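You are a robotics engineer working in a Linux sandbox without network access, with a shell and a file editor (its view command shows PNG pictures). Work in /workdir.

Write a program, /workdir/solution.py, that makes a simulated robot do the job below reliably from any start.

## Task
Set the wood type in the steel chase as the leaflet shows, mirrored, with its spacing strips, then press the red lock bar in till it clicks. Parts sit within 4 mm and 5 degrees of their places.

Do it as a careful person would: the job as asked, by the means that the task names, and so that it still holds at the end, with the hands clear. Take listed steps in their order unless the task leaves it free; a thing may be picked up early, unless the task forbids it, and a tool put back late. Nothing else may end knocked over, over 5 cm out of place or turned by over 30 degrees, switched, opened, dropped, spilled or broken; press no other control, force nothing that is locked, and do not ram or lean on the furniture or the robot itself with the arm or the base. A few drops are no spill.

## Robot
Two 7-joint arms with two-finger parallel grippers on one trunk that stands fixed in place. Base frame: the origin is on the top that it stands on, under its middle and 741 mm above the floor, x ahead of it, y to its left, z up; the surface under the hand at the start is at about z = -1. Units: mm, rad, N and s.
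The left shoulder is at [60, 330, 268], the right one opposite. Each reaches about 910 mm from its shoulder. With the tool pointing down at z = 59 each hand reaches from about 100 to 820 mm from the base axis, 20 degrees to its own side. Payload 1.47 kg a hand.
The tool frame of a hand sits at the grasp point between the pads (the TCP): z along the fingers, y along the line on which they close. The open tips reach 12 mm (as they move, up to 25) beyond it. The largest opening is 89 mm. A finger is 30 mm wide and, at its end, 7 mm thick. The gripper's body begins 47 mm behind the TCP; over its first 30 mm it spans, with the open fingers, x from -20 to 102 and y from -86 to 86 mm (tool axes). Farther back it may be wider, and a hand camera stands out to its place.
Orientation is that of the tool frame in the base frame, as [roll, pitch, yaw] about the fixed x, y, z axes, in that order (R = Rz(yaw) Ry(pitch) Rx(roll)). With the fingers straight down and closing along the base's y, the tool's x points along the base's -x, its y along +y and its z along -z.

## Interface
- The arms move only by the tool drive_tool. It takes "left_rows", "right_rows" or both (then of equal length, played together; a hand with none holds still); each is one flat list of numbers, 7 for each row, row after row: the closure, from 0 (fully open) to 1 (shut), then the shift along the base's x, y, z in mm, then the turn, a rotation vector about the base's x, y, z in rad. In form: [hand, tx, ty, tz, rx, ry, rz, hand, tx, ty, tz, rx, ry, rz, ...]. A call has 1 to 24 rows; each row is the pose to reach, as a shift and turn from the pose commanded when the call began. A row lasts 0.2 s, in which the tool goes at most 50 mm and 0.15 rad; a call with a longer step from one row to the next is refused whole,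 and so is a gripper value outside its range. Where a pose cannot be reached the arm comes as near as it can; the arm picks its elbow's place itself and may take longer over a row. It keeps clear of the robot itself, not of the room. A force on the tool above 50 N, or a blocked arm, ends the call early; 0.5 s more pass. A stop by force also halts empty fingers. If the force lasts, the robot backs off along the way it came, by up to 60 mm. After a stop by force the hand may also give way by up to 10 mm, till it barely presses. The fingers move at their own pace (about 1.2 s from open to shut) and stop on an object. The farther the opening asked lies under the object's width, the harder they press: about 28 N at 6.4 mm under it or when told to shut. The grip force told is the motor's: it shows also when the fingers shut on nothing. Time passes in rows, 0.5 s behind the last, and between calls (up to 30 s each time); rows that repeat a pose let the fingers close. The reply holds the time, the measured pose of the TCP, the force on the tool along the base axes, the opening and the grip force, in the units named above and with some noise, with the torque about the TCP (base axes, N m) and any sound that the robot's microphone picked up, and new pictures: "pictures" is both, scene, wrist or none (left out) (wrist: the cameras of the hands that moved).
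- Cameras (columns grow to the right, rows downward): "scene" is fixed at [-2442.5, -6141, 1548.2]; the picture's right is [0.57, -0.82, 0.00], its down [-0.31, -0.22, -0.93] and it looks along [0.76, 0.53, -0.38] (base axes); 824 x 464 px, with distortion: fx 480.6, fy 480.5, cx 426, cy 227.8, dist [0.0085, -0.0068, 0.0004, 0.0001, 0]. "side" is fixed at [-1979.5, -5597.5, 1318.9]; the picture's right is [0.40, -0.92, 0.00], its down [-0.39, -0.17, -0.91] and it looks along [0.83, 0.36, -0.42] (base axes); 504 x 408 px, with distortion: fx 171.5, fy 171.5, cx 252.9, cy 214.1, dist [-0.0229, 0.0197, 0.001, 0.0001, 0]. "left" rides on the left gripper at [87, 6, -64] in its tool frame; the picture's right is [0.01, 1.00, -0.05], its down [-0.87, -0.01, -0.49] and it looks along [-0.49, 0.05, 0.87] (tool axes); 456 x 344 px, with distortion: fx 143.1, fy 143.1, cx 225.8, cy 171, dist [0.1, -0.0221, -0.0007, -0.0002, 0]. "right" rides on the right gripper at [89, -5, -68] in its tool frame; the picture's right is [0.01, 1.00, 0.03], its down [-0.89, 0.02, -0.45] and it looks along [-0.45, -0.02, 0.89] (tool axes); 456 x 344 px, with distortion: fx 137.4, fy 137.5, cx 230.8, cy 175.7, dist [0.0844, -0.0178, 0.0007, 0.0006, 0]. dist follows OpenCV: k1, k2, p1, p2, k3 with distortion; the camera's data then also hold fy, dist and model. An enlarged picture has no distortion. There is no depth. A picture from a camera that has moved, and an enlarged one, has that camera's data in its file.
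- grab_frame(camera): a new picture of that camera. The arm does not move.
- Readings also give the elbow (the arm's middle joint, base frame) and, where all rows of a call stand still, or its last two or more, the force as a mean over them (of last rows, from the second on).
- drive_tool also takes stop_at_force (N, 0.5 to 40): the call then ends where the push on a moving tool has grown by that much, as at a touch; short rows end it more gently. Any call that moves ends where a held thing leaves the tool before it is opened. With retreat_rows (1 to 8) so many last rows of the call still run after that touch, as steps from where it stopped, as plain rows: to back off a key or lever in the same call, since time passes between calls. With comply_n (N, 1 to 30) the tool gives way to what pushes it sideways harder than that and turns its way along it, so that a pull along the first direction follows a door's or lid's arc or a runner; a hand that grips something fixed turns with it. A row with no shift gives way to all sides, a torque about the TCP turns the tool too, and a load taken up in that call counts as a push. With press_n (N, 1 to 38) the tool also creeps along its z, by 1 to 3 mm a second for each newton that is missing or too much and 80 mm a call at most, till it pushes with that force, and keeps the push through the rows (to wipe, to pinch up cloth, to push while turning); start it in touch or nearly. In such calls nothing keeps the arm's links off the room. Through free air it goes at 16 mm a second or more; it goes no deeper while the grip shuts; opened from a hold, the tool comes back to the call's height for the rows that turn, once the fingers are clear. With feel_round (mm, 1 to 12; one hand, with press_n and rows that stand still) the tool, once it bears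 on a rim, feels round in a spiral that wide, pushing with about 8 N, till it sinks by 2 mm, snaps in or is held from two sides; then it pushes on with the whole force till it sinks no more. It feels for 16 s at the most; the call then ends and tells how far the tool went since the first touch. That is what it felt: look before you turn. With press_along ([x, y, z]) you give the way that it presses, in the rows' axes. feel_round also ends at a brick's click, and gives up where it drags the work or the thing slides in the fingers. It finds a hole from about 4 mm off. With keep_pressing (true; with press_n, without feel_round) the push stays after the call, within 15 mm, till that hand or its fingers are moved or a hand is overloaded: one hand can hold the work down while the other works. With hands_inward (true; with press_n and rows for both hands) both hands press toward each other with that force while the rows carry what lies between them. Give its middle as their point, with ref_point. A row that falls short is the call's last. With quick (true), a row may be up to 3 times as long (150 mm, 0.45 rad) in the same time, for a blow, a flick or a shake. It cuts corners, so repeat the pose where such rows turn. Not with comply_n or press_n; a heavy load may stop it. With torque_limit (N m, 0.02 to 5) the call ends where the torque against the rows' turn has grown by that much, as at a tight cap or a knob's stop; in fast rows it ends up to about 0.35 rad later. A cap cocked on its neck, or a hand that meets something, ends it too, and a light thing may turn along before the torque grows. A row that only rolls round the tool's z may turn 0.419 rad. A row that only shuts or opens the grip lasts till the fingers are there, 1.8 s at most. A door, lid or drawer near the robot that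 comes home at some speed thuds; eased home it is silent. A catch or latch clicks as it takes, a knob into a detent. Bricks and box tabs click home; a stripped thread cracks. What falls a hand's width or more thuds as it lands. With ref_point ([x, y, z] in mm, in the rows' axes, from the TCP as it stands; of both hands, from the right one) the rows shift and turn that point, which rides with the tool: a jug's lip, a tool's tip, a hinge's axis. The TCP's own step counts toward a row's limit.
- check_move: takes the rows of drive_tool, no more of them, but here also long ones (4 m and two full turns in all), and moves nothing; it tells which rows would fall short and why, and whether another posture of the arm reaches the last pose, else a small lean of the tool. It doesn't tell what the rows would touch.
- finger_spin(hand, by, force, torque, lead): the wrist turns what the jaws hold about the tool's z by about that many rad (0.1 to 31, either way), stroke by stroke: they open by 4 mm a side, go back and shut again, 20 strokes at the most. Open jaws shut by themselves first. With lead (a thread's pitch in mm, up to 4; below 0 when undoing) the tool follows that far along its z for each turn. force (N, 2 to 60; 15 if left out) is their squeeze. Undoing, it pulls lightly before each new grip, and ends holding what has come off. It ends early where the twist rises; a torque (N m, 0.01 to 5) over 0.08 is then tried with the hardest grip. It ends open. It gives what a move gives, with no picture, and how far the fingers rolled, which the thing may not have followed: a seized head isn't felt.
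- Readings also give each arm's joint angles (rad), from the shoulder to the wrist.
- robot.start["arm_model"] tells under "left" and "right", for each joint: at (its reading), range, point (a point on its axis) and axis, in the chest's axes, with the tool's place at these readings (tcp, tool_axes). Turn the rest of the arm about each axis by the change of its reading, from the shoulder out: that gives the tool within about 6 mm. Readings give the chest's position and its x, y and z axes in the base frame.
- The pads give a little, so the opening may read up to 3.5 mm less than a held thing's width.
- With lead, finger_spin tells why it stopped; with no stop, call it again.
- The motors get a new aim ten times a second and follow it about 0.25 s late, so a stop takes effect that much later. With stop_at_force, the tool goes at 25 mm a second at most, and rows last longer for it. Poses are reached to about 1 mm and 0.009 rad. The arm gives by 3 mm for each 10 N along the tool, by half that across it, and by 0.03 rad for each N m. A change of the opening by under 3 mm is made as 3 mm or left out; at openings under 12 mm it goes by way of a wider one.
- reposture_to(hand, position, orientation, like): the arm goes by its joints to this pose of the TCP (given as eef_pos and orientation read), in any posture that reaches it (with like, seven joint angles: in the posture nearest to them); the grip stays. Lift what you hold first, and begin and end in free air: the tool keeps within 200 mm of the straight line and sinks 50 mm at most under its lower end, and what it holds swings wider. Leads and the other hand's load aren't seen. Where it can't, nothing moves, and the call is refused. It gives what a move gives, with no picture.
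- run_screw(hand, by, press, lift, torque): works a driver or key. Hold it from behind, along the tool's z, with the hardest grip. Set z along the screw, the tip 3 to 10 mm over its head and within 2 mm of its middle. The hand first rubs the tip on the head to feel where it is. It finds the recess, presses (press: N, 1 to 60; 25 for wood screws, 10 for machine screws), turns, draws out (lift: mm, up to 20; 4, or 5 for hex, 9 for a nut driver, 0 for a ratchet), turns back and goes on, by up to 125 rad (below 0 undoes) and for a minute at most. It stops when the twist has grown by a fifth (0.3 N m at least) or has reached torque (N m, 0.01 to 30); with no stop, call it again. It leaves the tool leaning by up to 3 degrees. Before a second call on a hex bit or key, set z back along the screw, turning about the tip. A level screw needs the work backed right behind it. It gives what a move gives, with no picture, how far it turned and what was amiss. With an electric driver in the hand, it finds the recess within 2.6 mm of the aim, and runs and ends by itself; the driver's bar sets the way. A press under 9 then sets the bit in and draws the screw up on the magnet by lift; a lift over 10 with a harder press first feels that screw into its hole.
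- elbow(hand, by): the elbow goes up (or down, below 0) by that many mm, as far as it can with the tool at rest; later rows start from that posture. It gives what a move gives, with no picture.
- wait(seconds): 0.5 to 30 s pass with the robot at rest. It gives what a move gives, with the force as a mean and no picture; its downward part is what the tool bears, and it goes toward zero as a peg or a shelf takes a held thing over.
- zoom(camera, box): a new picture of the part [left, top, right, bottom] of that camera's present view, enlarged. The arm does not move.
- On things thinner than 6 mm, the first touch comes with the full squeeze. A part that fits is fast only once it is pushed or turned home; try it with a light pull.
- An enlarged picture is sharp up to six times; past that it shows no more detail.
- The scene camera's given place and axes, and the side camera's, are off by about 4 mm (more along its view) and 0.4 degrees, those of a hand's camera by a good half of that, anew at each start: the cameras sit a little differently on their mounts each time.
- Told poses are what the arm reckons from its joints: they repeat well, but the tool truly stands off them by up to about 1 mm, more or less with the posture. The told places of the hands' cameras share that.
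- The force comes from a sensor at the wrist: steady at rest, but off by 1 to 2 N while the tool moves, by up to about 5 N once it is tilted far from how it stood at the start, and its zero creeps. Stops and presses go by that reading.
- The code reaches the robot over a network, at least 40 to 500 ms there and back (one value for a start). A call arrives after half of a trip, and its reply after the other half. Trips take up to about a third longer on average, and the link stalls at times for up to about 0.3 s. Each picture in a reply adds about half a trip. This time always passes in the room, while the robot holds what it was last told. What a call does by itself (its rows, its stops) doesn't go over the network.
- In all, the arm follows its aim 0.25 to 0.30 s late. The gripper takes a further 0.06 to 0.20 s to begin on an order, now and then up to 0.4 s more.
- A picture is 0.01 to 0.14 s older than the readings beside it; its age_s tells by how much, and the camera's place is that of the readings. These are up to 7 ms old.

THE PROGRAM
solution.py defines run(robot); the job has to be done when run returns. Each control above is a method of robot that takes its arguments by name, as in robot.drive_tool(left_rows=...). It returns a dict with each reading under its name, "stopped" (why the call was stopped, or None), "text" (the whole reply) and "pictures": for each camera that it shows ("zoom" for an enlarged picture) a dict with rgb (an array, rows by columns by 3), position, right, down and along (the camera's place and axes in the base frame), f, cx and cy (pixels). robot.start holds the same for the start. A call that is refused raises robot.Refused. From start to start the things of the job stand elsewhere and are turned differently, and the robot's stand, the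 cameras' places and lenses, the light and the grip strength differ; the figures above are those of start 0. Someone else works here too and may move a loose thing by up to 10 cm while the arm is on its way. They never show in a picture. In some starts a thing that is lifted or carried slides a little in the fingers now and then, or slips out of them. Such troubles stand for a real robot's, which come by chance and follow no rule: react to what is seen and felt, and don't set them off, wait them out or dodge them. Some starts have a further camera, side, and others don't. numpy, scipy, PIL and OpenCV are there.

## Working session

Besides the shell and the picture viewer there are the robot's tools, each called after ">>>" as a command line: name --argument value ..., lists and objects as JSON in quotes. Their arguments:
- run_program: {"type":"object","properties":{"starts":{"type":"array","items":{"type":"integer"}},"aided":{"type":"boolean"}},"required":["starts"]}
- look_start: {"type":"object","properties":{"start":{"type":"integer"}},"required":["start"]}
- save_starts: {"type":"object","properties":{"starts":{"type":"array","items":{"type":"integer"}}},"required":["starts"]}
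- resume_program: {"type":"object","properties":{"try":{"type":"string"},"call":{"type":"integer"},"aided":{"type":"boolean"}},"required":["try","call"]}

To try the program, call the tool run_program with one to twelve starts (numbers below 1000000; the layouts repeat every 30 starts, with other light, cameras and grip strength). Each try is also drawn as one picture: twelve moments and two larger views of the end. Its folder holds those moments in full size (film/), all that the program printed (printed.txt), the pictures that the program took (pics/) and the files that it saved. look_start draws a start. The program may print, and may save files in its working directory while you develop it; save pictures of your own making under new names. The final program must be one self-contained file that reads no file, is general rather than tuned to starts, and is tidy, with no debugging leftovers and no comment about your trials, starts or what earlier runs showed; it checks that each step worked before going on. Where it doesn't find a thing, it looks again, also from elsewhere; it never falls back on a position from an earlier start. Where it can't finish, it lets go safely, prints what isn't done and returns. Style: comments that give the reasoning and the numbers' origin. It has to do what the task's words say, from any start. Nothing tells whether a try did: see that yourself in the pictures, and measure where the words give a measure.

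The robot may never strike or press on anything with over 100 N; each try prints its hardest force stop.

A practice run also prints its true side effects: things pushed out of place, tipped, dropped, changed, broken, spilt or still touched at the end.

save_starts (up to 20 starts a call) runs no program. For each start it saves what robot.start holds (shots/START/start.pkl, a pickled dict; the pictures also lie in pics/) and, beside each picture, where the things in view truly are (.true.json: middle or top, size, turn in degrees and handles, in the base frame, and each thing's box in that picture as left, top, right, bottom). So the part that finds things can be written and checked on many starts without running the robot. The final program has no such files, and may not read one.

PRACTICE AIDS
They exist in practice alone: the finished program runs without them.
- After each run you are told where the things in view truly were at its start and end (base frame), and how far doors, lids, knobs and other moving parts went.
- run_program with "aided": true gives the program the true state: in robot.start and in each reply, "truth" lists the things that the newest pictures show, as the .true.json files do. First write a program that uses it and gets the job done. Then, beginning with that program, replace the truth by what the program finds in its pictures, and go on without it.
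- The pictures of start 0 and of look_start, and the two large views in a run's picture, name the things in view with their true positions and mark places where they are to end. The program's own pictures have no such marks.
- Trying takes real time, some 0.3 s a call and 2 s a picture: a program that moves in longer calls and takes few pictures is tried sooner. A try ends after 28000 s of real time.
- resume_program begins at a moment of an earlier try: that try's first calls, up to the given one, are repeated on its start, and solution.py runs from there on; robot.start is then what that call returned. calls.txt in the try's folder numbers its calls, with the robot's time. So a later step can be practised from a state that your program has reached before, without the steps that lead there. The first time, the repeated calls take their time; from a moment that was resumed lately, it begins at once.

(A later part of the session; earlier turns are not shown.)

```bash
cd /workdir && cat src/40_arm.py
```

```text
# --------------------------------------------------------------------------------------
# The arms
# --------------------------------------------------------------------------------------

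# From robot.start["arm_model"] with all readings turned back to zero: the joints turn
# about z, y, z, y, z, y, z, and these are the steps from each joint to the next.
LINKS = np.array([[0, 0, 0], [0, 0, 0], [52.5, 0, 293], [-77.5, 0, 342.5], [0, 0, 0],
                  [-76, 0, 97], [0, 0, 149.8]])
JOINT_MARGIN = np.array([0.3, 0.3, 0.3, 0.04, 0.3, 0.3, 0.13])  # at a limit the elbow drops
FULL_GAP = 89.0
PAD_HALF = 15.0


def tip_reach(gap):
    """How far the fingertips stand beyond the TCP: they swing on 55 mm links, from
    12 mm when open to 25 mm."""
    return np.sqrt(55.0 ** 2 - (gap / 2 - 9.0) ** 2) - 30.0


def hand_boxes(tool, gap):
    """Pads, finger backs, knuckles and body (measured with the other hand's camera)."""
    tip, y = tip_reach(gap), gap / 2
    solids = [box(tool, (-27, -52, -160), (27, 52, -42))]
    for s in (-1, 1):
        solids += [box(tool, (-16, s * (y - 0.5), tip - 42), (16, s * (y + 7), tip + 1)),
                   box(tool, (-10, s * y, tip - 42), (10, s * (y + 13), tip - 6)),
                   box(tool, (-15, s * (y - 8), -50), (15, s * (y + 25), tip - 38)),
                   box(tool, (-9, s * y, -70), (9, s * (y + 48), tip - 50))]
    return solids


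def hand_balls(gap):
    """The hand as balls (x, y, z, radius) in the tool frame, for keeping it clear."""
    tip, y = tip_reach(gap), gap / 2
    balls = [(91, 0, -87, 24), (55, 0, -115, 15), (-42, 0, -96, 22), (-42, 0, -117, 22),
             (0, 0, -165, 40), (0, 0, -210, 40), (0, 0, -255, 42)]
    for s in (-1, 1):
        balls += [(0, s * 25, -72, 32), (0, s * 14, -120, 38), (0, s * (y + 34), tip - 74, 15),
                  (0, s * (y + 20), tip - 58, 12), (0, s * (y + 7), tip - 44, 12)]
        balls += [(x, s * (y + 3), tip - z, 3.2) for x in (-12, -4, 4, 12) for z in (3.2, 18, 34)]
        balls += [(x, s * (y + 9), tip - z, 3.2) for x in (-6, 6) for z in (10, 22)]
    return np.array(balls, float)


class Arm:
    """One arm: its readings, kinematics, camera and plain moves."""

    def __init__(self, robot, name):
        self.robot, self.name = robot, name
        start = robot.start
        model = start["arm_model"][name]
        self.shoulder = np.add(model["point"][0], start["chest position"])
        self.side = np.sign(self.shoulder[1])
        self.sense = np.ones(7)  # one arm counts its z joints the other way round
        self.sense[::2] = np.sign(model["axis"][0][2])
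        self.low = np.array(model["range"])[:, 0] + JOINT_MARGIN
        self.high = np.array(model["range"])[:, 1] - JOINT_MARGIN
        self.held = None  # the part in the fingers
        self.hold = None  # its pose in the tool frame
        self.read(start)
        self.aim = self.tool  # the commanded pose, from which drive_tool's rows count
        self.closure = 0.0
        self.lens = start["pictures"][name]
        self.mount = inv(self.tool) @ camera_pose(self.lens)
        self.mount_error = np.eye(4)
        self.table = 0.0  # the table's height as this arm reckons it

    def read(self, reply):
        self.tool = pose(*reply[self.name + "_eef_pos"])
        self.tool[:3, :3] = Rotation.from_euler("xyz", reply[self.name + "_orientation"]).as_matrix()
        self.joints = np.array(reply[self.name + "_joint angles"]) * self.sense
        self.gap = reply[self.name + "_finger_gap"]
        self.squeeze = reply[self.name + "_finger_force"]
        self.force = np.array(reply[self.name + "_ft_force"])
        if self.held and self.gap < FULL_GAP * (1 - self.closure) + 3:
            part, self.held, self.aim = self.held, None, self.tool
            part.where = None
            raise Trouble(f"the {part.name} slipped out of the fingers")
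        return reply

    # Kinematics, for many postures at once.

    def chain(self, joints):
        """The tool poses, and the origins and axes of the seven links."""
        turn, origin = np.eye(3), np.tile(self.shoulder, (len(joints), 1))
        origins, turns = [], []
        for i, link in enumerate(LINKS):
            turn = turn @ Rotation.from_rotvec(joints[:, [i]] * np.eye(3)[2 - i % 2]).as_matrix()
            origins.append(origin)
            turns.append(turn)
            origin = origin + turn @ link
        tools = np.tile(np.eye(4), (len(joints), 1, 1))
        tools[:, :3, :3], tools[:, :3, 3] = turn * [-1, -1, 1], origin
        return tools, origins, turns

    def solve(self, tools):
        """Elbow-up postures for tool poses, and which of the poses they reach."""
        tools = np.array(tools).reshape(-1, 4, 4)
        wrist = tools[:, :3, 3] - tools[:, :3, 2] * LINKS[5:, 2].sum() - self.shoulder
        joints = np.tile([0, 0.1, 0, 2.2, 0, 0.85, 0], (len(tools), 1))
        joints[:, 0] = np.arctan2(wrist[:, 1], wrist[:, 0])
        joints[:, 6] = wrap(joints[:, 0] - np.arctan2(tools[:, 1, 0], tools[:, 0, 0]))
        free = np.array([1, 1, 0, 1, 1, 1, 1])  # the third joint at zero keeps the elbow up
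        for _ in range(16):
            now, origins, turns = self.chain(joints)
            miss = np.hstack([(tools - now)[:, :3, 3] / 300, rotvec(tools @ inv(now))])
            if np.abs(miss).max() < 1e-4:
                break
            axes = [turns[i][:, :, 2 - i % 2] for i in range(7)]
            jacobian = free * np.stack([np.hstack([np.cross(a, now[:, :3, 3] - o) / 300, a])
                                        for a, o in zip(axes, origins)], 2)
            across = jacobian.transpose(0, 2, 1)
            step = (across @ np.linalg.solve(jacobian @ across + 1e-5 * np.eye(6), miss[..., None]))[..., 0]
            joints += step / np.maximum(1, np.abs(step).max(1, keepdims=True) / 0.4)
        joints[:, 6] = wrap(joints[:, 6])
        # The elbow is straight at 0.4 rad and the wrist at 0: stay clear of both.
        good = (np.abs(miss).max(1) < 1e-3) & (joints[:, 3] > 0.7) & (joints[:, 5] > 0.2)
        return joints, good & (joints > self.low).all(1) & (joints < self.high).all(1)

    def balls(self, joints, in_hand):
        """The arm in these postures, with balls that ride on the tool, as centres and radii.
        The first five are the shoulder and upper arm, the next five the forearm."""
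        tools, origins, turns = self.chain(joints)
        links = [(0, 0, 0, 0, 55), (0, 0, -80, 0, 52), (1, 0, -80, 70, 48), (1, 0, -40, 140, 55),
                 (2, 10, 0, 210, 55), (3, 0, 0, 0, 85), (3, -50, 0, 90, 80), (3, -77, 0, 180, 50),
                 (3, -77, 0, 260, 60), (4, 0, 0, 0, 65)]
        centres = np.stack([origins[i] + turns[i] @ at for i, *at, _ in links], 1)
        riders = in_hand[:, :3] @ tools[:, :3, :3].transpose(0, 2, 1) + tools[:, None, :3, 3]
        return np.hstack([centres, riders]), np.r_[[link[-1] for link in links], in_hand[:, 3]]

    def polar(self, tool):
        """A pose as (bearing, radius, height, spin, lean about two axes) round the shoulder.
        Straight lines in these numbers go round the arm's own foot and never take the
        last joint through its stop."""
        x, y = tool[:2, 3] - self.shoulder[:2]
        bearing = np.arctan2(y, x)
        local = pose(rz=-bearing) @ tool
        axis = np.cross([0, 0, -1], local[:3, 2])
        lean = axis / (norm(axis) + 1e-12) * lean_of(local)
        spin = yaw_of(pose(0, 0, 0, *-lean) @ local)
        last_joint = self.solve(tool)[0][0, 6]
        spin = wrap(spin + last_joint) - last_joint
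        return np.array([bearing, np.hypot(x, y), tool[2, 3], spin, lean[0], lean[1]])

    def from_polar(self, bearing, radius, height, spin=0.0, lean_x=0.0, lean_y=0.0):
        return (pose(*self.shoulder[:2], rz=bearing) @ pose(radius, 0, height, lean_x, lean_y)
                @ pose(rz=spin) @ DOWN)

    def stations(self, corners):
        """Poses along straight lines between polar poses, so close together that a move by
        the joints from one to the next keeps near those lines."""
        tools = []
        for a, b in zip(corners, corners[1:]):
            change = np.abs(b - a) / [1.1, 170, 200, 7, 0.5, 0.5]
            count = int(np.ceil(change.max() - 0.02))
            tools += [self.from_polar(*(a + (b - a) * (i + 1) / count)) for i in range(count)]
        return [*tools[:-1], self.from_polar(*corners[-1])]

    # Moves.

    def drive(self, *goals, step=25.0, **options):
        """Go through poses in straight lines, step mm to a row. Returns the last reply;
        after a stop the remaining rows are left out."""
        tools, last = [], self.aim
        for goal in goals:
            shift, turn = goal[:3, 3] - last[:3, 3], rotvec(goal @ inv(last))
            count = int(max(norm(shift) / step, norm(turn) / min(0.14, step / 80))) + 1
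            for share in np.arange(1, count + 1) / count:
                tools.append(pose(0, 0, 0, *turn * share) @ last)
                tools[-1][:3, 3] = last[:3, 3] + shift * share
            last = goal
        while tools:
            rows = []
            for tool in tools[:24]:
                turn = rotvec(tool @ inv(self.aim))
                if norm(turn) > 2.9:  # a rotation vector flips over at half a turn
                    break
                rows.append([self.closure, *(tool[:3, 3] - self.aim[:3, 3]), *turn])
            reply = self.read(self.robot.drive_tool(
                **{self.name + "_rows": np.ravel(rows).tolist()}, **options))
            self.aim, tools = tools[len(rows) - 1], tools[len(rows):]
            miss = inv(self.aim) @ self.tool
            if reply["stopped"] or "press_n" in options:
                self.aim = self.tool
                break
            if norm(miss[:3, 3]) > 8 or norm(rotvec(miss)) > 0.05:
                self.aim = self.tool
                raise Trouble(f"the {self.name} arm fell short of a pose")
        return reply

    def reposture(self, tool):
        """Go by the joints to a pose, in the elbow-up posture; long rows let the elbow drift."""
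        joints = self.solve(tool)[0][0]
        reply = self.read(self.robot.reposture_to(
            hand=self.name, position=tool[:3, 3].tolist(), like=(joints * self.sense).tolist(),
            orientation=Rotation.from_matrix(tool[:3, :3]).as_euler("xyz").tolist()))
        self.aim = self.tool if reply["stopped"] else tool
        if reply["stopped"]:
            raise Trouble(f"the {self.name} arm was stopped: {reply['stopped']}")

    def set_gap(self, gap):
        closure = float(np.clip(1 - gap / FULL_GAP, 0, 1))
        if abs(closure - self.closure) > 0.01:
            self.closure = closure
            self.drive(self.aim, self.aim)

    def zoom(self, low, high):
        """An enlarged picture of the view between two corners, given as x / z and y / z in
        the camera's axes."""
        lens = self.lens
        height, width = lens["rgb"].shape[:2]
        corners = np.clip([low, high], -1.7, 1.7)
        square = np.minimum((corners ** 2).sum(1, keepdims=True), 3)
        corners = corners * (1 + lens["dist"][0] * square + lens["dist"][1] * square ** 2)
        corners = corners * lens["f"] + [lens["cx"], lens["cy"]]
        size = np.array([width, height])
        half = np.clip((corners[1] - corners[0]) / 2, size / 12, size / 2)  # sharp up to six times
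        middle = np.clip(corners.mean(0), half, size - half)
        reply = self.robot.zoom(camera=self.name, box=np.r_[middle - half, middle + half].tolist())
        return reply["pictures"]["zoom"]

    def look_at(self, points):
        """An enlarged picture that holds these points."""
        seen = apply(inv(self.tool @ self.mount), points)
        seen = seen[:, :2] / np.maximum(seen[:, 2:], 10)
        return Picture([self.zoom(seen.min(0), seen.max(0))], self)
```

```bash
cd /workdir && cat src/50_bench.py
```

```text
# --------------------------------------------------------------------------------------
# The bench: what lies where, and ways for the arms between it all
# --------------------------------------------------------------------------------------

HOVER = 42.0  # a lifted part clears set type (27 high), and falls softly if it slips
ALOFT = 345.0  # the fingers clear the leaflet (265 high)
TIGHT = 0.2  # the least share of a comfortable distance that still counts as clear
# The camera post between the arms: foot, neck, plate and pole.
POST = [drum(pose(), 57, 58), drum(pose(), 38, 90), box(pose(), (-85, -26, 85), (70, 26, 108), 15),
        box(pose(), (-90, -22, 100), (22, 22, 800), 20)]


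class Bench:
    def __init__(self, robot):
        self.robot = robot
        self.arms = [Arm(robot, "left"), Arm(robot, "right")]
        self.busy = None  # the arm that is over the table; the other one waits at its side
        self.slots = list(leaflet_steps())
        self.chase = Thing("chase")
        self.parts = [Thing(slot.name) for slot in self.slots]
        self.things = [self.chase, *self.parts, *map(Thing, BYSTANDERS)]

    def lying(self, *but):
        """The things whose place is known and that no hand holds."""
        return [thing for thing in self.things if thing.where is not None and thing not in but
                and all(arm.held is not thing for arm in self.arms)]

    def solids(self, *but):
        return [solid for thing in self.lying(*but) for solid in thing.solids()]

    def feet(self):
        """The robot's own fixed parts: the post, and each arm's flange, column and plug."""
        solids = list(POST)
        for arm in self.arms:
            foot = pose(*arm.shoulder[:2])
            solids += [drum(foot, 63, 14), drum(foot, 52, 220), box(foot, (-105, -30, 0), (0, 30, 55))]
        return solids

    def room(self, arm, joints, in_hand, but=()):
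        """For each posture, the least distance to anything as a share of what is comfortable:
        30 mm from what is tall, 15 from the robot, 8 from low things and 5 from the table."""
        centres, radii = arm.balls(joints, in_hand)
        other = self.arms[arm is self.arms[0]]
        other_centres, other_radii = other.balls(other.joints[None], hand_balls(other.gap)[:7])

        def between(a, a_radii, b, b_radii):
            return (norm(a[:, :, None] - b[:, None], axis=-1) - a_radii[:, None] - b_radii).min((1, 2))

        shares = [between(centres, radii, other_centres, other_radii) / 30,
                  between(centres[:, 10:], radii[10:], centres[:, :5], radii[:5]) / 15,
                  (centres[..., 2] - radii - arm.table).min(1) / 5]
        obstacles = [(solid, 15) for solid in self.feet()]
        obstacles += [(solid, 30 if thing.kind.size[2] > 40 else 8)
                      for thing in self.lying(*but) for solid in thing.solids()]
        shares += [(box_distance(centres[:, 5:], solid) - radii[5:]).min(1) / comfort for solid, comfort in obstacles]
        return np.min(shares, 0)

    def room_at(self, arm, tools, gap, but=(), hover=HOVER):
        """For each tool pose, the room on the way straight down to it; -1 if out of reach."""
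        heights = np.linspace(0, hover, 3)
        joints, good = arm.solve([raised(tool, height) for tool in tools for height in heights])
        good = good.reshape(-1, 3).all(1)
        result = np.full(len(tools), -1.0)
        if good.any():
            result[good] = self.room(arm, joints[good.repeat(3)], hand_balls(gap), but).reshape(-1, 3).min(1)
        return np.minimum(result, 1)

    def routes(self, arm, goal):
        """Clear ways to a pose as lists of stations, the best first: straight there, or
        higher, or nearer to the shoulder."""
        in_hand = hand_balls(arm.gap)
        if arm.held:
            load = arm.held.balls()
            in_hand = np.vstack([in_hand, np.c_[apply(arm.hold, load[:, :3]), load[:, 3]]])
        start, end = arm.polar(arm.aim), arm.polar(goal)
        top = max(start[2], end[2])
        detours = [[np.r_[at[0], radius or at[1], height, at[3:]] for at in (start, end)]
                   for height in np.unique(np.clip([top, top + 50, top + 150, ALOFT], 0, max(top, ALOFT)))
                   for radius in (None, 250, 330, 450)]
        found = []
        for detour in [[], *detours]:
            tools = arm.stations([start, *detour, end])
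            joints, good = arm.solve(tools)
            if not good.all():
                continue
            joints = np.vstack([arm.joints, joints])
            # About how far the hand goes for a radian of each joint; check every 15 mm.
            lengths = norm(np.diff(joints, axis=0) * [600, 500, 300, 400, 200, 250, 100], axis=1)
            room = self.room(arm, np.vstack([np.linspace(a, b, int(length / 15) + 2) for a, b, length
                                             in zip(joints, joints[1:], lengths)]), in_hand)
            if room.min() >= min(TIGHT, room[0] - 0.05):
                found.append((lengths.sum() + 300 * np.maximum(1 - room, 0).sum(), tools))
                if room.min() >= 1 and not detour:
                    yield found.pop()[1]
        yield from (tools for _, tools in sorted(found, key=lambda route: route[0]))

    def go(self, arm, goal):
        """Take an arm to a pose. The robot refuses a move that would meet itself; then
        another way is tried."""
        for refusals in range(4):
            tools = next(itertools.islice(self.routes(arm, goal), refusals, None), None)
            if tools is None:
                break
            try:
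                for tool in tools:
                    arm.reposture(tool)
                return
            except self.robot.Refused:
                continue
        raise Trouble(f"the {arm.name} arm has no clear way")

    def park(self, arm):
        self.go(arm, arm.from_polar(arm.side * 1.9, 380, ALOFT, arm.side * np.pi / 2))

    def travel(self, arm, goal):
        if self.busy not in (arm, None):
            self.park(self.busy)
        self.busy = arm
        self.go(arm, goal)

    # Looking for things.

    def overview(self, arm):
        """The view between the camera's plumb line and the fingers, in two halves."""
        return Picture([arm.zoom((left, -0.62), (left + 1.1, 0.24)) for left in (-1.05, -0.05)], arm)

    def survey(self, radius=380, spin=np.pi / 2):
        """Pictures from an arc round each shoulder; they cover all that the arms can reach."""
        pictures = []
        for arm in self.arms:
            for bearing in np.linspace(1.9, -1.1, 7):
                tool = arm.from_polar(arm.side * bearing, radius, ALOFT, arm.side * spin)
                try:
                    self.travel(arm, tool)
                except Trouble:
                    continue
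                pictures.append(self.overview(arm))
        return pictures

    def hover_near(self, arm, place, height, spin):
        """Go to the clear pose at this height that is nearest to being above a place."""
        bearing, radius = arm.polar(pose(*place[:2, 3], height) @ DOWN)[:2]
        tools = [arm.from_polar(bearing + turn, np.clip(radius + out, 240, 660), arm.table + height, spin)
                 for turn in np.linspace(-0.45, 0.45, 7) for out in range(-160, 81, 40)]
        costs = [apart(tool, place) - 300 * room
                 for tool, room in zip(tools, self.room_at(arm, tools, arm.gap, hover=0))]
        self.travel(arm, tools[np.argmin(costs)])

    def recognise(self, pictures):
        """Find the missing things in pictures. The chase's band and the lock bar pass for a
        strip as well, so they claim their places first; else the best evidence does."""
        missing = [thing for thing in self.things if thing.where is None]
        level = np.mean([picture.arm.table for picture in pictures])
        found = [(name != "chase", name != "lock bar", -evidence, name, where)
                 for name in sorted({thing.name for thing in missing})
                 for evidence, where in sightings(pictures, KINDS[name], level) if evidence > 0.5]
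        for *_, name, where in sorted(found, key=lambda entry: entry[:3]):
            thing = next((thing for thing in missing if thing.name == name and thing.where is None), None)
            if thing and all(apart(where @ thing.kind.key_middle, other.where @ other.kind.key_middle) > 19
                             for other in self.lying() if other is not self.chase or thing.kind.size[0] > 100):
                self.put(thing, where)

    def put(self, thing, where):
        """Note a thing's pose; what is set in the chase goes with it."""
        thing.where = where
        if thing is self.chase:
            for slot in self.slots:
                if slot.offset is not None:
                    slot.part.where = where @ slot.seat @ slot.offset

    def search(self, thing, near):
        """Look for a lost thing from above a place, then all over the table. Whatever else
        is plainly no longer where it lay is looked for as well."""
        def from_above(spin):
            self.hover_near(self.busy, near, 220, spin)
            return [self.overview(self.busy)]

        spin = self.busy.polar(self.busy.aim)[3]
        looks = [partial(from_above, other) for other in sorted((-2.1, 0, 2.1), key=lambda s: abs(s - spin))]
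        for look in [*looks, self.survey, partial(self.survey, 300, -np.pi / 2)]:
            try:
                pictures = look()
            except Trouble:
                continue
            for other in self.lying(self.chase, *(slot.part for slot in self.slots if slot.offset is not None)):
                fits = [Fit([picture], other.kind.outline, other.where, blockers=self.blockers(other))
                        for picture in pictures]
                if other.kind.size[2] < 40 and max(f.seen for f in fits) > 0.8 and max(f.score for f in fits) < 0.3:
                    other.where = None
            self.recognise(pictures)
            if thing.where is not None:
                return
        raise GiveUp(f"the {thing.name} is nowhere to be seen")

    def blockers(self, thing):
        """What may hide a thing's outline; the chase's walls may hide its own band."""
        solids = self.feet() + self.solids(thing is not self.chase and thing)
        for arm in self.arms:
            if arm.held not in (None, thing):
                arm.held.where = arm.tool @ arm.hold
                solids += arm.held.solids()
        return solids

    def sight(self, arm, thing):
        """Measure a thing from close by and return the picture. If it isn't there, it is
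        searched for, and the step has to begin again."""
        kind, last = thing.kind, thing.where
        points = kind.outline.top
        picture = arm.look_at(apply(last, np.vstack([points + 14 * kind.outline.outward, kind.outline.foot])))
        guesses = [last] + [guess for guess in likely_places([picture], kind, last[2, 3], 3) if apart(guess, last) < 15]
        fit = max((Fit([picture], kind.outline, guess, (5, 5, 1, 0.003, 0.003, 0.1), (5, 3, 1.5, 1),
                       self.blockers(thing)) for guess in guesses), key=lambda fit: fit.worth)
        if fit.score < 0.7 or fit.seen < 0.25:
            thing.where = None
            self.search(thing, last)
            raise Trouble(f"the {thing.name} was {apart(thing.where, last):.0f} mm from where it was expected")
        self.put(thing, fit.where)
        return picture

    def sight_held(self, arm):
        """Measure how a part sits in the fingers. It can slide and swivel between the pads,
        but hardly across them."""
        part = arm.held
        picture = arm.look_at(apply(arm.tool @ arm.hold, part.corners(10)))
        fit = Fit([picture], part.kind.outline, arm.tool @ arm.hold, (4, 4, 3, 0.01, 0.1, 0.02), (5, 3, 1.5, 1))
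        if fit.score < 0.65:
            raise Trouble(f"the {part.name} isn't seen in the fingers")
        arm.hold = inv(arm.tool) @ fit.where

    def calibrate(self, arm):
        """A camera sits a few mm off its told place. Feel the height of the chase's bed, and
        find the error of the mount with which views from all round agree about the chase."""
        pictures, places = [], []
        for spin, height in ((2.3, 150), (0.8, 70), (-0.8, 150), (-2.3, 70)):
            self.hover_near(arm, self.chase.where @ pose(y=-35), height, arm.side * spin)
            pictures.append(self.sight(arm, self.chase))
            places.append(self.chase.where)

        tools = [self.chase.where @ pose(x, y, BED + 20 + tip_reach(0), rz=turn) @ DOWN
                 for x in (0, -55, 55) for y in (0, -40, 40) for turn in np.arange(4) * np.pi / 2]
        tool = tools[np.argmax(self.room_at(arm, tools, 0))]
        arm.set_gap(0)
        self.travel(arm, raised(tool, HOVER))
        pictures.append(self.sight(arm, self.chase))
        arm.drive(tool)
        unloaded = arm.force[2]
        touched = arm.drive(raised(tool, -36), step=1.6, stop_at_force=3)["stopped"]
        arm.read(self.robot.wait(seconds=0.5))
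        table = arm.tool[2, 3] - tip_reach(0) - BED
        arm.drive(raised(tool, HOVER))

        guess = pose(*self.chase.where[:2, 3], table, rz=yaw_of(self.chase.where))

        def chase_as_told(x):
            return [picture.camera @ inv(picture.camera @ pose(*x[6:])) @ guess @ pose(*x[:6]) for picture in pictures]

        spread = (5, 5, 0.01, 0, 0, 0.05, 2.5, 2.5, 4, 0.004, 0.004, 0.004)
        x, edges = adjust(pictures, self.chase.kind.outline, chase_as_told, spread, (10, 6, 4, 3, 2))
        misses = [np.median(np.abs(e.misses(where))) for e, where in zip(edges, chase_as_told(x))]
        if not touched or not max(misses) < 1.2:
            raise Trouble(f"the {arm.name} camera's views of the chase don't agree")
        arm.table, arm.mount_error = table, arm.mount_error @ pose(*x[6:])
        self.put(self.chase, guess @ pose(*x[:6]))
```

```bash
cd /workdir && cat src/60_job.py
```

```text
# --------------------------------------------------------------------------------------
# The job
# --------------------------------------------------------------------------------------

class Grip:
    """A way to take a part: the tool's pose in the part's frame, and the width gripped.
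    tips is the middle between the fingertips, at the height of their lowest corner."""

    def __init__(self, tips, width, turn, tilt=0.0):
        self.width, self.gap, self.tilt = width, width + 13, tilt
        self.tool = (raised(pose(*tips, rz=turn), PAD_HALF * abs(np.sin(tilt)))
                     @ pose(ry=tilt) @ DOWN @ pose(z=-tip_reach(width - 2)))


def setting_grips(kind):
    """The grips with which a part can go into the chase."""
    if kind.name in TYPE:  # above the strips, and not past the side that meets the last letter
        tips, width = (max(0, PAD_HALF + 1.5 - kind.size[0] / 2), 0, 13.5), 42
    elif kind.name == "lock bar":  # so high on its handle that the fingers' backs clear the type
        tips, width = (0, -4, 15), 10
    else:
        tips, width = (0, 0, 3), 20
    return [Grip(tips, width, turn) for turn in (0, np.pi)]


def fetching_grips(kind):
    """Deep and leaning grips, to bring a part out from where no upright hand can take it."""
    length, depth, _ = kind.size
    if kind.name in TYPE:
        places = [((0, 0, 6), (depth, length)[quarter % 2], quarter * np.pi / 2) for quarter in range(4)]
    else:
        places = [((x, 0, 3), depth, turn) for x in (0, -35, 35) for turn in (0, np.pi)]
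    return [Grip(*place, tilt) for place in places for tilt in np.arange(-7, 6) * 0.15]


class Job(Bench):
    def holder(self):
        return next((arm for arm in self.arms if arm.held), None)

    def room_at_slot(self, arm, slot, tool):
        """The room for the hand at a slot, with the tool at this pose on the part. The chase
        and the parts don't count: the fingers are meant to come close to them."""
        tools = [self.chase.where @ way @ tool for way in (self.way_in(slot)[-1], slot.seat)]
        return self.room_at(arm, tools, 50, [self.chase, *self.parts]).min()

    def room_for_setting(self, slot, places):
        """(arm, grip, room for each of the places) for taking a part from there to its slot."""
        return [(arm, grip, np.minimum(self.room_at(arm, [place @ grip.tool for place in places], grip.gap),
                                       self.room_at_slot(arm, slot, grip.tool)))
                for arm in self.arms for grip in setting_grips(slot.part.kind)]

    def choose_grip(self, slot):
        """An arm and a grip that can also set the part, or else ones that can fetch it."""
        part = slot.part
        options = [(apart(part.where, pose(*arm.shoulder)) / 2000 + 0.2 * (arm is not self.busy) - room[0], arm, grip)
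                   for arm, grip, room in self.room_for_setting(slot, [part.where]) if room[0] > TIGHT]
        grips = fetching_grips(part.kind)
        for arm in self.arms:
            rooms = self.room_at(arm, [part.where @ grip.tool for grip in grips], max(grip.gap for grip in grips))
            options += [(2 + abs(grip.tilt) + abs(apply(grip.tool, (0, 0, 24))[0]) / 120 - room, arm, grip)
                        for grip, room in zip(grips, rooms) if room > TIGHT]
        if not options:
            raise GiveUp(f"no hand can get at the {part.name}")

        def cost(option):
            tool = part.where @ option[2].tool
            return option[0] + 1.5 * sum(arm is option[1] and np.allclose(tool / [1, 1, 1, 60], tried / [1, 1, 1, 60], atol=0.1)
                                         for arm, tried in slot.tried)

        _, arm, grip = min(options, key=cost)
        slot.tried.append((arm, part.where @ grip.tool))
        return arm, grip

    def pick(self, slot):
        part = slot.part
        arm, grip = self.choose_grip(slot)
        if grip.gap < arm.gap:
            arm.set_gap(grip.gap)
        self.travel(arm, raised(part.where @ grip.tool, HOVER))
        arm.set_gap(grip.gap)
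        self.sight(arm, part)
        tool = part.where @ grip.tool
        if self.room_at(arm, [tool], grip.gap)[0] < TIGHT / 2:
            raise Trouble(f"there is no room for this grip on the {part.name}")
        if arm.drive(raised(tool, HOVER - 8), tool, step=5, stop_at_force=6)["stopped"]:
            arm.drive(raised(tool, HOVER))
            raise Trouble(f"the fingers met something on the way down to the {part.name}")
        arm.set_gap(grip.width - 8)  # the full squeeze
        if abs(arm.gap - grip.width + 1) > 3.5:
            self.let_go(arm, grip.gap)
            raise Trouble(f"the fingers missed the {part.name}")
        arm.held, arm.hold = part, inv(grip.tool)
        arm.drive(raised(tool, HOVER), step=12)
        self.sight_held(arm)

    def let_go(self, arm, gap):
        if arm.held:
            arm.held.where = arm.tool @ arm.hold
        arm.held = None
        arm.set_gap(gap)
        arm.drive(raised(arm.aim, HOVER), step=12)

    def free_places(self, part):
        """Poses for a part on the bare table, the handiest first. Only what lies between
        other things is sure to be table."""
        known = [thing.where[:2, 3] for thing in self.lying()] + [arm.shoulder[:2] for arm in self.arms]
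        hull = cv2.convexHull(np.float32(known))
        places = [pose(x, y, self.busy.table, rz=turn * np.pi / 4)
                  for x in range(100, 600, 25) for y in range(-600, 601, 25) for turn in range(8)
                  if cv2.pointPolygonTest(hull, (x, y), True) > 20]
        points = np.array([apply(place, part.balls()[:, :3]) for place in places])
        free = np.min([box_distance(points, solid).min(1) for solid in self.solids() + self.feet()], 0) - 4
        costs = [apart(place, self.busy.aim) + apart(place, self.chase.where) / 2 - 8 * min(space, 40)
                 for place, space in zip(places, free)]
        return [places[i] for i in np.argsort(costs) if free[i] > 12]

    def set_aside(self, arm, slot):
        """Lay the held part where a hand can take it with a grip for setting it."""
        places = self.free_places(arm.held)
        for some in (places[i:i + 60] for i in range(0, len(places), 60)):
            rooms = np.minimum(self.room_at(arm, [raised(place, 2) @ inv(arm.hold) for place in some], arm.gap + 12),
                               np.max([room for *_, room in self.room_for_setting(slot, some)], 0))
            if rooms.max() > TIGHT:
                place = some[np.argmax(np.minimum(rooms, 0.55))]
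                break
        else:
            raise GiveUp(f"there is no free place from which the {slot.name} can be set")
        self.travel(arm, raised(place, HOVER) @ inv(arm.hold))
        self.sight_held(arm)
        tool = place @ inv(arm.hold)
        arm.drive(raised(tool, HOVER - 8), raised(tool, 0.5), step=4, stop_at_force=5)
        if arm.tool[2, 3] > tool[2, 3] + 8:
            arm.drive(raised(tool, HOVER))
            self.search(self.chase, place)
            raise Trouble(f"something lay where the {slot.name} was to be laid down")
        self.let_go(arm, arm.gap + 12)

    def way_in(self, slot):
        """The poses, in the chase's frame, through which a part goes in. The play is no more
        than the arm's scatter, so a part comes down clear of its neighbours and then slides
        up to them; where it fills a gap, it finds one side first."""
        def at(x, y, z):
            return pose(x, y, z) @ slot.seat

        over = RIM - BED + 2
        if slot.name in TYPE and not slot.ends_row:
            return [at(3, -3, 27), at(3, -3, 2), at(-0.6, 0.6, 2), at(-0.3, 0.3, 1)]
        if slot.name in TYPE:
            return [at(4, -3, 27), at(4, -3, over), at(-0.8, -3, over), at(0.9, -3, over), at(0.9, -3, 2), at(0.9, 0.6, 2), at(0.9, 0.3, 1)]
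        if slot.name == "lock bar":
            return [at(0, -4, 27), at(0, -4, over), at(0, 0.8, over), at(0, -0.9, over), at(0, -0.9, 2)]
        # A strip goes in with room for a finger beside it, and with one end dipped.
        length = KINDS[slot.name].size[0]
        play, beside = (1, at(20, 0, 0)) if slot.name == "green strip" else (2, at(0, -20, 0))

        def dipped(clear, z, slope):
            return beside @ pose(clear - (length + play) / 2, 0, z, ry=-slope) @ pose(length / 2)

        return [dipped(4, 24, 0.06), dipped(4, 8, 0.06), dipped(-0.8, 8, 0.06), dipped(-0.8, 8, 0),
                dipped(play / 2, 8, 0), dipped(play / 2, 0.5, 0)]

    def can_set(self, arm, slot):
        """Whether the part sits in the fingers so that they fit into the chase with it."""
        tool = inv(arm.hold)
        tips = apply(tool, [(x, 0, tip_reach(arm.gap)) for x in (-PAD_HALF, PAD_HALF)])
        fits = lean_of(tool) < 0.12 and abs(tool[1, 1]) > 0.9
        if slot.name in TYPE:
            fits &= tips[:, 2].min() > 11 and tips[:, 0].min() > -slot.part.kind.size[0] / 2 - 1
        elif slot.name == "lock bar":
            fits &= tips[:, 2].min() > 12
        return fits and self.room_at_slot(arm, slot, tool) > TIGHT / 2

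    def set_in(self, arm, slot):
        way = self.way_in(slot)
        above = raised(way[0], HOVER - way[0][2, 3])
        self.travel(arm, self.chase.where @ above @ inv(arm.hold))
        self.sight(arm, self.chase)
        self.sight_held(arm)
        if not self.can_set(arm, slot):
            raise Trouble(f"the {slot.name} slid in the fingers")
        tools = [self.chase.where @ at @ inv(arm.hold) for at in way]
        arm.drive(*tools, step=3, stop_at_force=14)
        if arm.tool[2, 3] > tools[-1][2, 3] + 5:
            arm.drive(raised(arm.aim, HOVER - 12))
            raise Trouble(f"the {slot.name} caught on something")
        self.let_go(arm, arm.gap + 9)
        self.sight(arm, self.chase)
        self.sight(arm, slot.part)

    def misfit(self, slot):
        """How a part lies off its seat: its shift along the chase's axes, its turn and its lean."""
        seen = inv(self.chase.where) @ slot.part.where
        folds = 2 * np.pi / slot.part.kind.period
        return *(seen - slot.seat)[:3, 3], wrap((yaw_of(seen) - yaw_of(slot.seat)) * folds) / folds, lean_of(seen)

    def poke(self, tips):
        """Bring shut fingers above a pose of their tips in the chase's frame, either way
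        round, and look at the chase. Returns the arm, and its tool's pose in that frame."""
        tools = [tips @ pose(z=tip_reach(0), rz=turn) @ DOWN for turn in (0, np.pi)]
        _, arm, tool = max(((room + 0.3 * (arm is self.busy) - 0.05 * norm(rotvec(inv(arm.aim) @ self.chase.where @ tool)), arm, tool)
                            for arm in self.arms for tool, room in
                            zip(tools, self.room_at(arm, self.chase.where @ tools, 0, [self.chase, *self.parts]))),
                           key=lambda option: option[0])
        arm.set_gap(0)
        self.travel(arm, self.chase.where @ raised(tool, HOVER))
        self.sight(arm, self.chase)
        return arm, tool

    def push_home(self, slot):
        """Push a part that lies on the bed to the left or to the top, whichever is farther."""
        x, y, *_ = self.misfit(slot)
        axis, way = (0, np.array([-1, 0, 0])) if x > -y else (1, np.array([0, 1, 0]))
        lies = inv(self.chase.where) @ slot.part.where
        back, home = (min(apply(where, slot.part.corners()) @ way) for where in (lies, slot.seat))
        tips = pose(*lies[:2, 3], RIM + 2.5 if slot.name in TYPE else BED + 6, rz=(np.pi / 2, 0)[axis])
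        tips[axis, 3] = (back - 11) * way[axis]
        arm, tool = self.poke(tips)

        def along(length, height=0):
            return self.chase.where @ pose(*way * length + [0, 0, height]) @ tool

        blocked = arm.drive(along(0, HOVER - 8), along(0), step=5, stop_at_force=6)["stopped"]
        if not blocked:
            length = home - back + 4
            if not arm.drive(along(length - 2), step=3, stop_at_force=6)["stopped"]:
                arm.drive(along(length + 4), step=0.5, stop_at_force=6)
            arm.drive(along(length - 4), step=5)
            slot.part.where = self.chase.where @ pose(*way * (home - back)) @ lies
        arm.drive(raised(arm.aim, HOVER + 10))
        self.sight(arm, self.chase)
        self.sight(arm, slot.part)

    def advance(self, slot):
        """Do the next thing that a slot needs. True once its part is seated."""
        arm, part = self.holder(), slot.part
        if arm:
            (self.set_in if self.can_set(arm, slot) else self.set_aside)(arm, slot)
        elif part.where is None:
            self.search(part, self.busy.aim)
        else:
            x, y, z, turn, lean = self.misfit(slot)
            if max(abs(x), abs(y)) > 28 or abs(z) > 3 or abs(turn) > 0.2 or lean > 0.04:
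                if slot.name == "lock bar" and max(abs(x), abs(y)) < 4:
                    return True
                self.pick(slot)
            elif slot.name != "lock bar" and (x > 2.2 or y < -2.2 or abs(turn) > 0.06):
                self.push_home(slot)
            else:
                slot.offset = inv(self.chase.where @ slot.seat) @ part.where
        return slot.offset is not None

    def lock(self):
        slot = self.slots[-1]
        arm, tool = self.poke(slot.seat @ pose(0, -5, 21))
        arm.drive(self.chase.where @ raised(tool, -2), step=2, stop_at_force=3)
        reply = arm.drive(*[arm.aim] * 15, press_n=38)
        arm.drive(self.chase.where @ raised(tool, HOVER))
        self.sight(arm, slot.part)

    def insist(self, step, tries):
        """Repeat a step till it doesn't return False or run into trouble."""
        for _ in range(tries):
            try:
                if step() is not False:
                    return
            except Trouble as trouble:
                print(f"Trying again: {trouble}.")
        raise GiveUp("a step failed too often")

    def work(self):
        for arm in self.arms:
            arm.drive(raised(arm.aim, max(ALOFT - arm.aim[2, 3], 0)), step=45)
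        for arm in sorted(self.arms, key=lambda arm: -arm.side * arm.aim[1, 3]):
            self.park(arm)
        self.recognise(self.survey())
        for arm in self.arms[::-1]:
            self.insist(partial(self.calibrate, arm), 4)
        for thing in self.lying():
            thing.where[2, 3] = self.busy.table
        for slot in self.slots:
            taken = [other.part for other in self.slots]
            slot.part = min((part for part in self.parts if part.name == slot.name and part not in taken),
                            key=lambda part: np.inf if part.where is None else apart(part.where, self.chase.where))
            self.insist(partial(self.advance, slot), 14)
        self.insist(self.lock, 4)
        self.park(self.busy)


def run(robot):
    Job(robot).work()
```

```bash
cd /workdir; cat dev/build.sh dev/spy.py dev/base.py dev/lg dev/show.py dev/mis.py dev/t12.py dev/sub.py dev/data.py dev/e2.py; ls runs | tail -20
```

```text
#!/bin/bash
# build.sh [extra files...] : concatenates src/*.py and extras into solution.py
cd /workdir && cat src/*.py "$@" > solution.py && python -m py_compile solution.py && rm -rf __pycache__ && wc -l solution.py


# ---------------- development wrapper: logs every call and fit, never feeds truth to the job
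import pickle, time, traceback, sys
np.set_printoptions(suppress=True, precision=2, linewidth=220)
LOGF = open('log.txt', 'w'); TRUTH = {}; STATE = dict(n=0, t=0, job=None, depth=0); KEEP = []
def log(*a):
    print(f"[{STATE['n']:3d} {STATE['t']:5.0f}]" + ' ' * STATE['depth'], *a, file=LOGF, flush=True)
def kname(t):
    n = t['name']
    if 'letter' in n: return n[-1].upper()
    for k, v in (('star', 'star'), ('green', 'green strip'), ('brown', 'brown strip'), ('lock', 'lock bar'), ('chase', 'chase'), ('leaflet', 'leaflet'), ('tin', 'tin'), ('proof', 'proof pad')):
        if k in n: return v
def six(m): return f"{m[:3, 3]} {np.round(rotvec(m) * 1000)}"
class Spy:
    def __init__(s, r): s.r = r; s.start = r.start; s.Refused = r.Refused
    def __getattr__(s, n):
        def f(**k):
            STATE['n'] += 1
            try: rep = getattr(s.r, n)(**k)
            except s.r.Refused as e:
                log('  REFUSED', n, np.array(k.get('position', [])), e); raise
            STATE['t'] = rep.get('t', STATE['t'])
            if rep.get('truth') and n == 'zoom': TRUTH['now'] = rep['truth']
            if n != 'zoom':
                h = k.get('hand') or ('left' if 'left_rows' in k else 'right' if 'right_rows' in k else STATE['job'].busy.name)
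                extra = ' '.join(f'{a}: {b}' for a, b in rep.items() if not a.startswith(('left', 'right', 'chest', 'head')) and a not in ('t', 'text', 'pictures', 'truth', 'stops so far') and b)
                if 'stopped' in extra: extra = rep['stopped'].split(';')[0] + ' '.join(f' {a}: {b}' for a, b in rep.items() if 'sound' in a or 'heard' in a)
                for junk in ('stopped: ', ' (left hand)', ' (right hand)', ' on the tool changed by as much as was asked'): extra = extra.replace(junk, '')
                if 'press_n' in k: extra += repr(rep['text'])
                log('  .', n[:5], h[0], len(k.get(h + '_rows', [])) // 7, np.array(rep[h + '_eef_pos']), 'F', np.array(rep[h + '_ft_force']), 'gap', rep[h + '_finger_gap'], extra or '')
            return rep
        return f
def wrap_method(cls, name, after=None):
    old = getattr(cls, name)
    def new(self, *a, **k):
        if not after: log(name, *[getattr(x, 'name', '') for x in a]); STATE['depth'] += 1
        t0 = time.process_time()
        try: r = old(self, *a, **k)
        except (Trouble, GiveUp) as e:
            log('TROUBLE', name, e); raise
        finally:
            if not after: STATE['depth'] -= 1
        if after: after(self, r, *a)
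        return r
    setattr(cls, name, new)
FITS = []
_fit = Fit.__init__
def _fit_new(self, *a, **k): _fit(self, *a, **k); FITS.append(self); del FITS[:-60]
Fit.__init__ = _fit_new
def vs_truth(name, where):
    L = [t for t in TRUTH.get('now', []) if kname(t) == name]
    if not L: return ''
    c = apply(where, [0, 0, KINDS[name].size[2] / 2]); t = min(L, key=lambda t: norm(c - t['centre'])); f = 2 * np.pi / KINDS[name].period
    return f"err {c - t['centre']} {np.degrees(wrap((yaw_of(where) - np.radians(t['yaw']) - np.pi / 2 * (name == 'green strip')) * f) / f):.1f}deg tilt {t['tilt']}"
def fit_text(where):
    f = min(FITS, key=lambda f: np.abs(f.where - where).max()); return f"score {f.score:.2f} weak {f.weakest:.2f} seen {f.seen:.2f}"
def after_sight(self, r, arm, thing, *a):
    slot = next((s for s in self.slots if s.part is thing), None)
    log('sight', arm.name[0], thing.name, six(thing.where), fit_text(thing.where), vs_truth(thing.name, thing.where),
        'MISFIT ' + str(np.array(self.misfit(slot)) * [1, 1, 1, 57.3, 57.3]) if slot and apart(thing.where, self.chase.where) < 110 else '')
def after_held(self, r, arm):
    log('held', arm.held.name, 'tips', apply(inv(arm.hold), [0, 0, tip_reach(arm.gap)]), 'axis', inv(arm.hold)[:2, 2] * 1000, f'yaw {inv(arm.hold)[1, 0] * 1000:.0f}', fit_text(arm.tool @ arm.hold), vs_truth(arm.held.name, arm.tool @ arm.hold))
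wrap_method(Bench, 'sight', after_sight); wrap_method(Bench, 'sight_held', after_held)
wrap_method(Bench, 'calibrate', lambda s, r, arm: log('CAL', arm.name, 'table', round(arm.table, 2), six(arm.mount_error)))
wrap_method(Bench, 'recognise', lambda s, r, *a: log('recognised; missing', [t.name for t in s.things if t.where is None]))
wrap_method(Job, 'choose_grip', lambda s, r, *a: log('grip', r[0].name, 'tilt', round(r[1].tilt, 2), 'width', r[1].width, r[1].tool[:3, 3]))
wrap_method(Arm, 'drive', lambda s, r, *a: log('      off aim', six(inv(s.aim) @ s.tool)))
for n in ('search', 'survey', 'park'): wrap_method(Bench, n)
for n in ('pick', 'set_in', 'set_aside', 'push_home', 'lock'): wrap_method(Job, n)
_init = Job.__init__
def _init_new(self, robot): STATE['job'] = self; _init(self, robot)
Job.__init__ = _init_new
_run = run
def run(robot):
    t0 = time.time()
    try: _run(Spy(robot))
    except Exception: log(traceback.format_exc()); print('CRASH', traceback.format_exc()[-300:])
    log('real', round(time.time() - t0), 'cpu', round(time.process_time()))
    print('set', sum(s.offset is not None for s in STATE['job'].slots), 'real', round(time.time() - t0), 'cpu', round(time.process_time()))
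import sys,glob,types
sys.path.insert(0,'/workdir/dev')
from data import *
for f in sorted(glob.glob('/workdir/src/*.py')): exec(compile(open(f).read(),f,'exec'))
np.set_printoptions(suppress=True,precision=2,linewidth=200)
def arms_for(run):
    s=int(run.split('start')[1]); st=pickle.load(open(f'/workdir/shots/{s}/start.pkl','rb'))
    r=types.SimpleNamespace(start=st)
    return {n:Arm(r,n) for n in('left','right')}
def tpose(t): return pose(t['centre'][0],t['centre'][1],t['foot_top_z'][0],rz=np.radians(t['yaw']))
def draw(pic,outline,where,scale=1,im=None,blockers=(),reach=1.5):
    if im is None: im=cv2.resize(np.clip(np.nan_to_num(pic.rgb)*1.3,0,255).astype(np.uint8),None,fx=scale,fy=scale,interpolation=cv2.INTER_CUBIC)
    e=Edges(pic,outline,where,reach,blockers)
    for p in pic.project(apply(where,silhouette(outline,apply(inv(where),pic.camera[:3,3]))['point']))[0]:
        if np.abs(p).max()<5000: cv2.circle(im,tuple(np.round((p+.5)*scale-.5).astype(int).tolist()),1,(255,0,255),-1)
    for p,h in zip(e.marks,e.hits(where)): cv2.circle(im,tuple(np.round((p+.5)*scale-.5).astype(int).tolist()),1,(0,255,0) if h else (255,255,0),-1)
    return im
def survey_pics(run):
    d=load(run);A=arms_for(run)
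    L=[e for e in d['log'] if e['tag']=='survey']
    return [Picture([a['data'],b['data']],A[a['arm']]) for a,b in zip(L[::2],L[1::2])],d['truth'],A
def u8(rgb,g=1.3): return np.clip(np.nan_to_num(rgb)*g,0,255).astype(np.uint8)
def kname(t):
    n=t['name']
    if 'letter' in n: return n[-1].upper()
    for k,v in(('star','star'),('green','green strip'),('brown','brown strip'),('lock','lock bar'),('chase','chase'),('leaflet','leaflet'),('tin','tin'),('proof','proof pad')):
        if k in n: return v
def kpose(t): return tpose(t)@pose(rz=np.pi/2*(kname(t)=='green strip'))
def layout(s):
    T={}
    for f in glob.glob(f'/workdir/shots/{s}/pics/*.true.json'):
        j=json.load(open(f))
        for t in (j if isinstance(j,list) else j.get('things',[])):
            if 'centre' in t and kname(t): T[t['name'],tuple(t['centre'])]=t
    return list(T.values())
def tile(run,n):
    p=f'/workdir/runs/{run}/pics/{n:03d}_zoom' if isinstance(n,int) else n[:-5]
    d=json.load(open(p+'.json')); d['rgb']=cv2.imread(p+'.png')[...,::-1].copy(); return d
def tiles_of(run): return sorted(glob.glob(f'/workdir/runs/{run}/pics/*_zoom.json'))
def run_survey(run):
    A=arms_for(run); F=tiles_of(run)[:28]
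    return [Picture([tile(run,a),tile(run,b)],A['left' if i<7 else 'right']) for i,(a,b) in enumerate(zip(F[::2],F[1::2]))],A
def call_tile(run,n):
    """the zoom picture of spy call number n"""
    L=[l for l in open(f'/workdir/runs/{run}/log.txt') if l[0]=='[']
    other={int(l[1:].split()[0]) for l in L if ' . ' in l[:22] or 'REFUSED' in l}
    k=sum(1 for i in range(1,n) if i not in other)
    return tile(run,sorted(tiles_of(run),key=lambda f:int(f.split('/')[-1].split('_')[0]))[k])
import re
def nums(s): return [float(x) for x in re.findall(r'-?\d+\.?\d*',s)]
def logged_pic(run,n):
    A=arms_for(run);last={};arm=None
    for l in open(f'/workdir/runs/{run}/log.txt'):
        if l[0]!='[' or int(l[1:].split()[0])>=n: break
        b=l[11:].split()
        if b[0]=='CAL': v=nums(l[11:]); A[b[1]].mount_error=pose(*v[1:4],*np.array(v[4:7])/1000)
        if b[0]=='.': arm=A['left' if b[2]=='l' else 'right']; arm.gap=float(b[b.index('gap')+1])
        if b[0]=='sight': v=nums(l[l.index('[',11):]); last[l[11:l.index('[',11)].strip()[8:]]=pose(*v[:3],*np.array(v[3:6])/1000)
    return Picture([call_tile(run,n)],arm),last
#!/bin/bash
# lg run [from [to]] : compact log
awk -v a=${2:-0} -v b=${3:-99999} '{n=substr($0,2,4)+0; if ($0 ~ /^\[/ && n>=a && n<=b) print}' /workdir/runs/$1/log.txt | sed 's/stops so far.*//' | grep -v 'off aim' | grep -v '\. repos.*gap [0-9.]* *$' | sed 's/  */ /g; s/\[ /[/g' | cut -c1-${W:-200}
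from base import *
ims=[];lab=[]
for a in sys.argv[1:]:
    if 'start' in a: run=a
    else: ims.append(u8(call_tile(run,int(a))['rgb'],1.4)); lab.append(run[4:]+' '+a)
mont(ims,min(3,len(ims)),labels=lab)
import sys,re,glob
for pat in sys.argv[1:]:
  for f in sorted(glob.glob(f'/workdir/runs/{pat}*/log.txt')):
    out=[]
    for l in open(f):
        if 'MISFIT' in l:
            v=[float(x) for x in re.findall(r'-?\d+\.?\d*',l[l.index('MISFIT'):])]
            if max(abs(v[0]),abs(v[1]))<10: out.append(f"{l[11:].split()[2][0]}{v[0]:+.1f}{v[1]:+.1f}")
    print(f.split('/')[3],*out)
from base import *
import time
def bench_for(run):
    s=int(run.split('start')[1]); st=pickle.load(open(f'/workdir/shots/{s}/start.pkl','rb'))
    return Bench(types.SimpleNamespace(start=st))
for run in sys.argv[1:]:
    pics,T,A=survey_pics(run);B=bench_for(run);t0=time.time()
    B.recognise(pics);out=[]
    for th in B.things:
        if th.where is None: out.append(th.name+':MISSING');continue
        k=th.kind
        e=min([(apart(th.where,kpose(t)),abs(wrap((yaw_of(th.where)-yaw_of(kpose(t)))*2*np.pi/k.period))*k.period/2/np.pi) for t in T if kname(t)==th.name],default=(999,0))
        out.append(f'{th.name[:5]}:{e[0]:.0f}'+(f'/{e[1]:.2f}' if e[1]>.05 else ''))
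    print(run,round(time.time()-t0),*out)
def sub(p,a,b):
    p='/workdir/'+p; s=open(p).read(); assert s.count(a)==1,(p,a,s.count(a)); open(p,'w').write(s.replace(a,b))
def between(p,a,z,b):
    p='/workdir/'+p; s=open(p).read(); assert s.count(a)==1,(p,a,s.count(a)); i=s.index(a); j=s.index(z,i) if z else len(s); open(p,'w').write(s[:i]+b+s[j:])
import pickle,cv2,numpy as np,json
def load(run):
    d=pickle.load(open(f'/workdir/runs/{run}/data.pkl','rb'))
    for e in d['log']: e['data']['rgb']=cv2.imdecode(e['data']['rgb'],1)
    return d
def mont(ims,cols,out='/workdir/view/a.png',scale=1,labels=None):
    ims=[cv2.resize(np.ascontiguousarray(i),None,fx=scale,fy=scale,interpolation=cv2.INTER_AREA if scale<1 else cv2.INTER_CUBIC) for i in ims]
    H=max(i.shape[0] for i in ims);W=max(i.shape[1] for i in ims)
    M=np.zeros(((len(ims)+cols-1)//cols*H,cols*W,3),np.uint8)
    for k,i in enumerate(ims):
        if i.ndim==2: i=np.dstack([i]*3)
        i=np.ascontiguousarray(i)
        if labels: cv2.putText(i,str(labels[k]),(3,12),0,0.4,(255,255,0),1)
        M[k//cols*H:k//cols*H+i.shape[0],k%cols*W:k%cols*W+i.shape[1]]=i
    cv2.imwrite(out,M[...,::-1])


def run(robot):
    B=Bench(robot); out=open('log.txt','w')
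    for arm in B.arms: arm.drive(raised(arm.aim, max(ALOFT - arm.aim[2, 3], 0)), step=45)
    for arm in sorted(B.arms, key=lambda arm: -arm.side * arm.aim[1, 3]): B.park(arm)
    for a in B.arms:
        a.set_gap(40)
        for r in (480,560,620,660,700):
            B.travel(a,a.from_polar(-a.side*1.05,r,70,-a.side*1.57))
            last=None
            for b in np.arange(1.11,1.6,0.04):
                t=a.from_polar(-a.side*b,r,70,-a.side*1.57)
                try: a.reposture(t); last=b
                except robot.Refused:
                    rows=[]
                    for k in range(1,13):
                        u=a.from_polar(-a.side*(b-0.04+k*0.02),r,70,-a.side*1.57); rows+=[a.closure,*(u[:3,3]-a.aim[:3,3]),*rotvec(u@inv(a.aim))]
                    txt=robot.check_move(**{a.name+'_rows':rows})['text']
                    print(a.name,r,round(b,2),t[:2,3].round(),'room',B.room(a,a.solve(t)[0],hand_balls(40)).round(2),txt[txt.find('(row'):][:90],file=out,flush=True); break
007_start19
008_start18
008_start9
009_start1
009_start12
009_start15
009_start20
009_start22
009_start7
010_start6
011_start2
012_start3
013_start3
014_start3
014_start7
015_start12
015_start2
015_start3
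015_start7
016_start7
```

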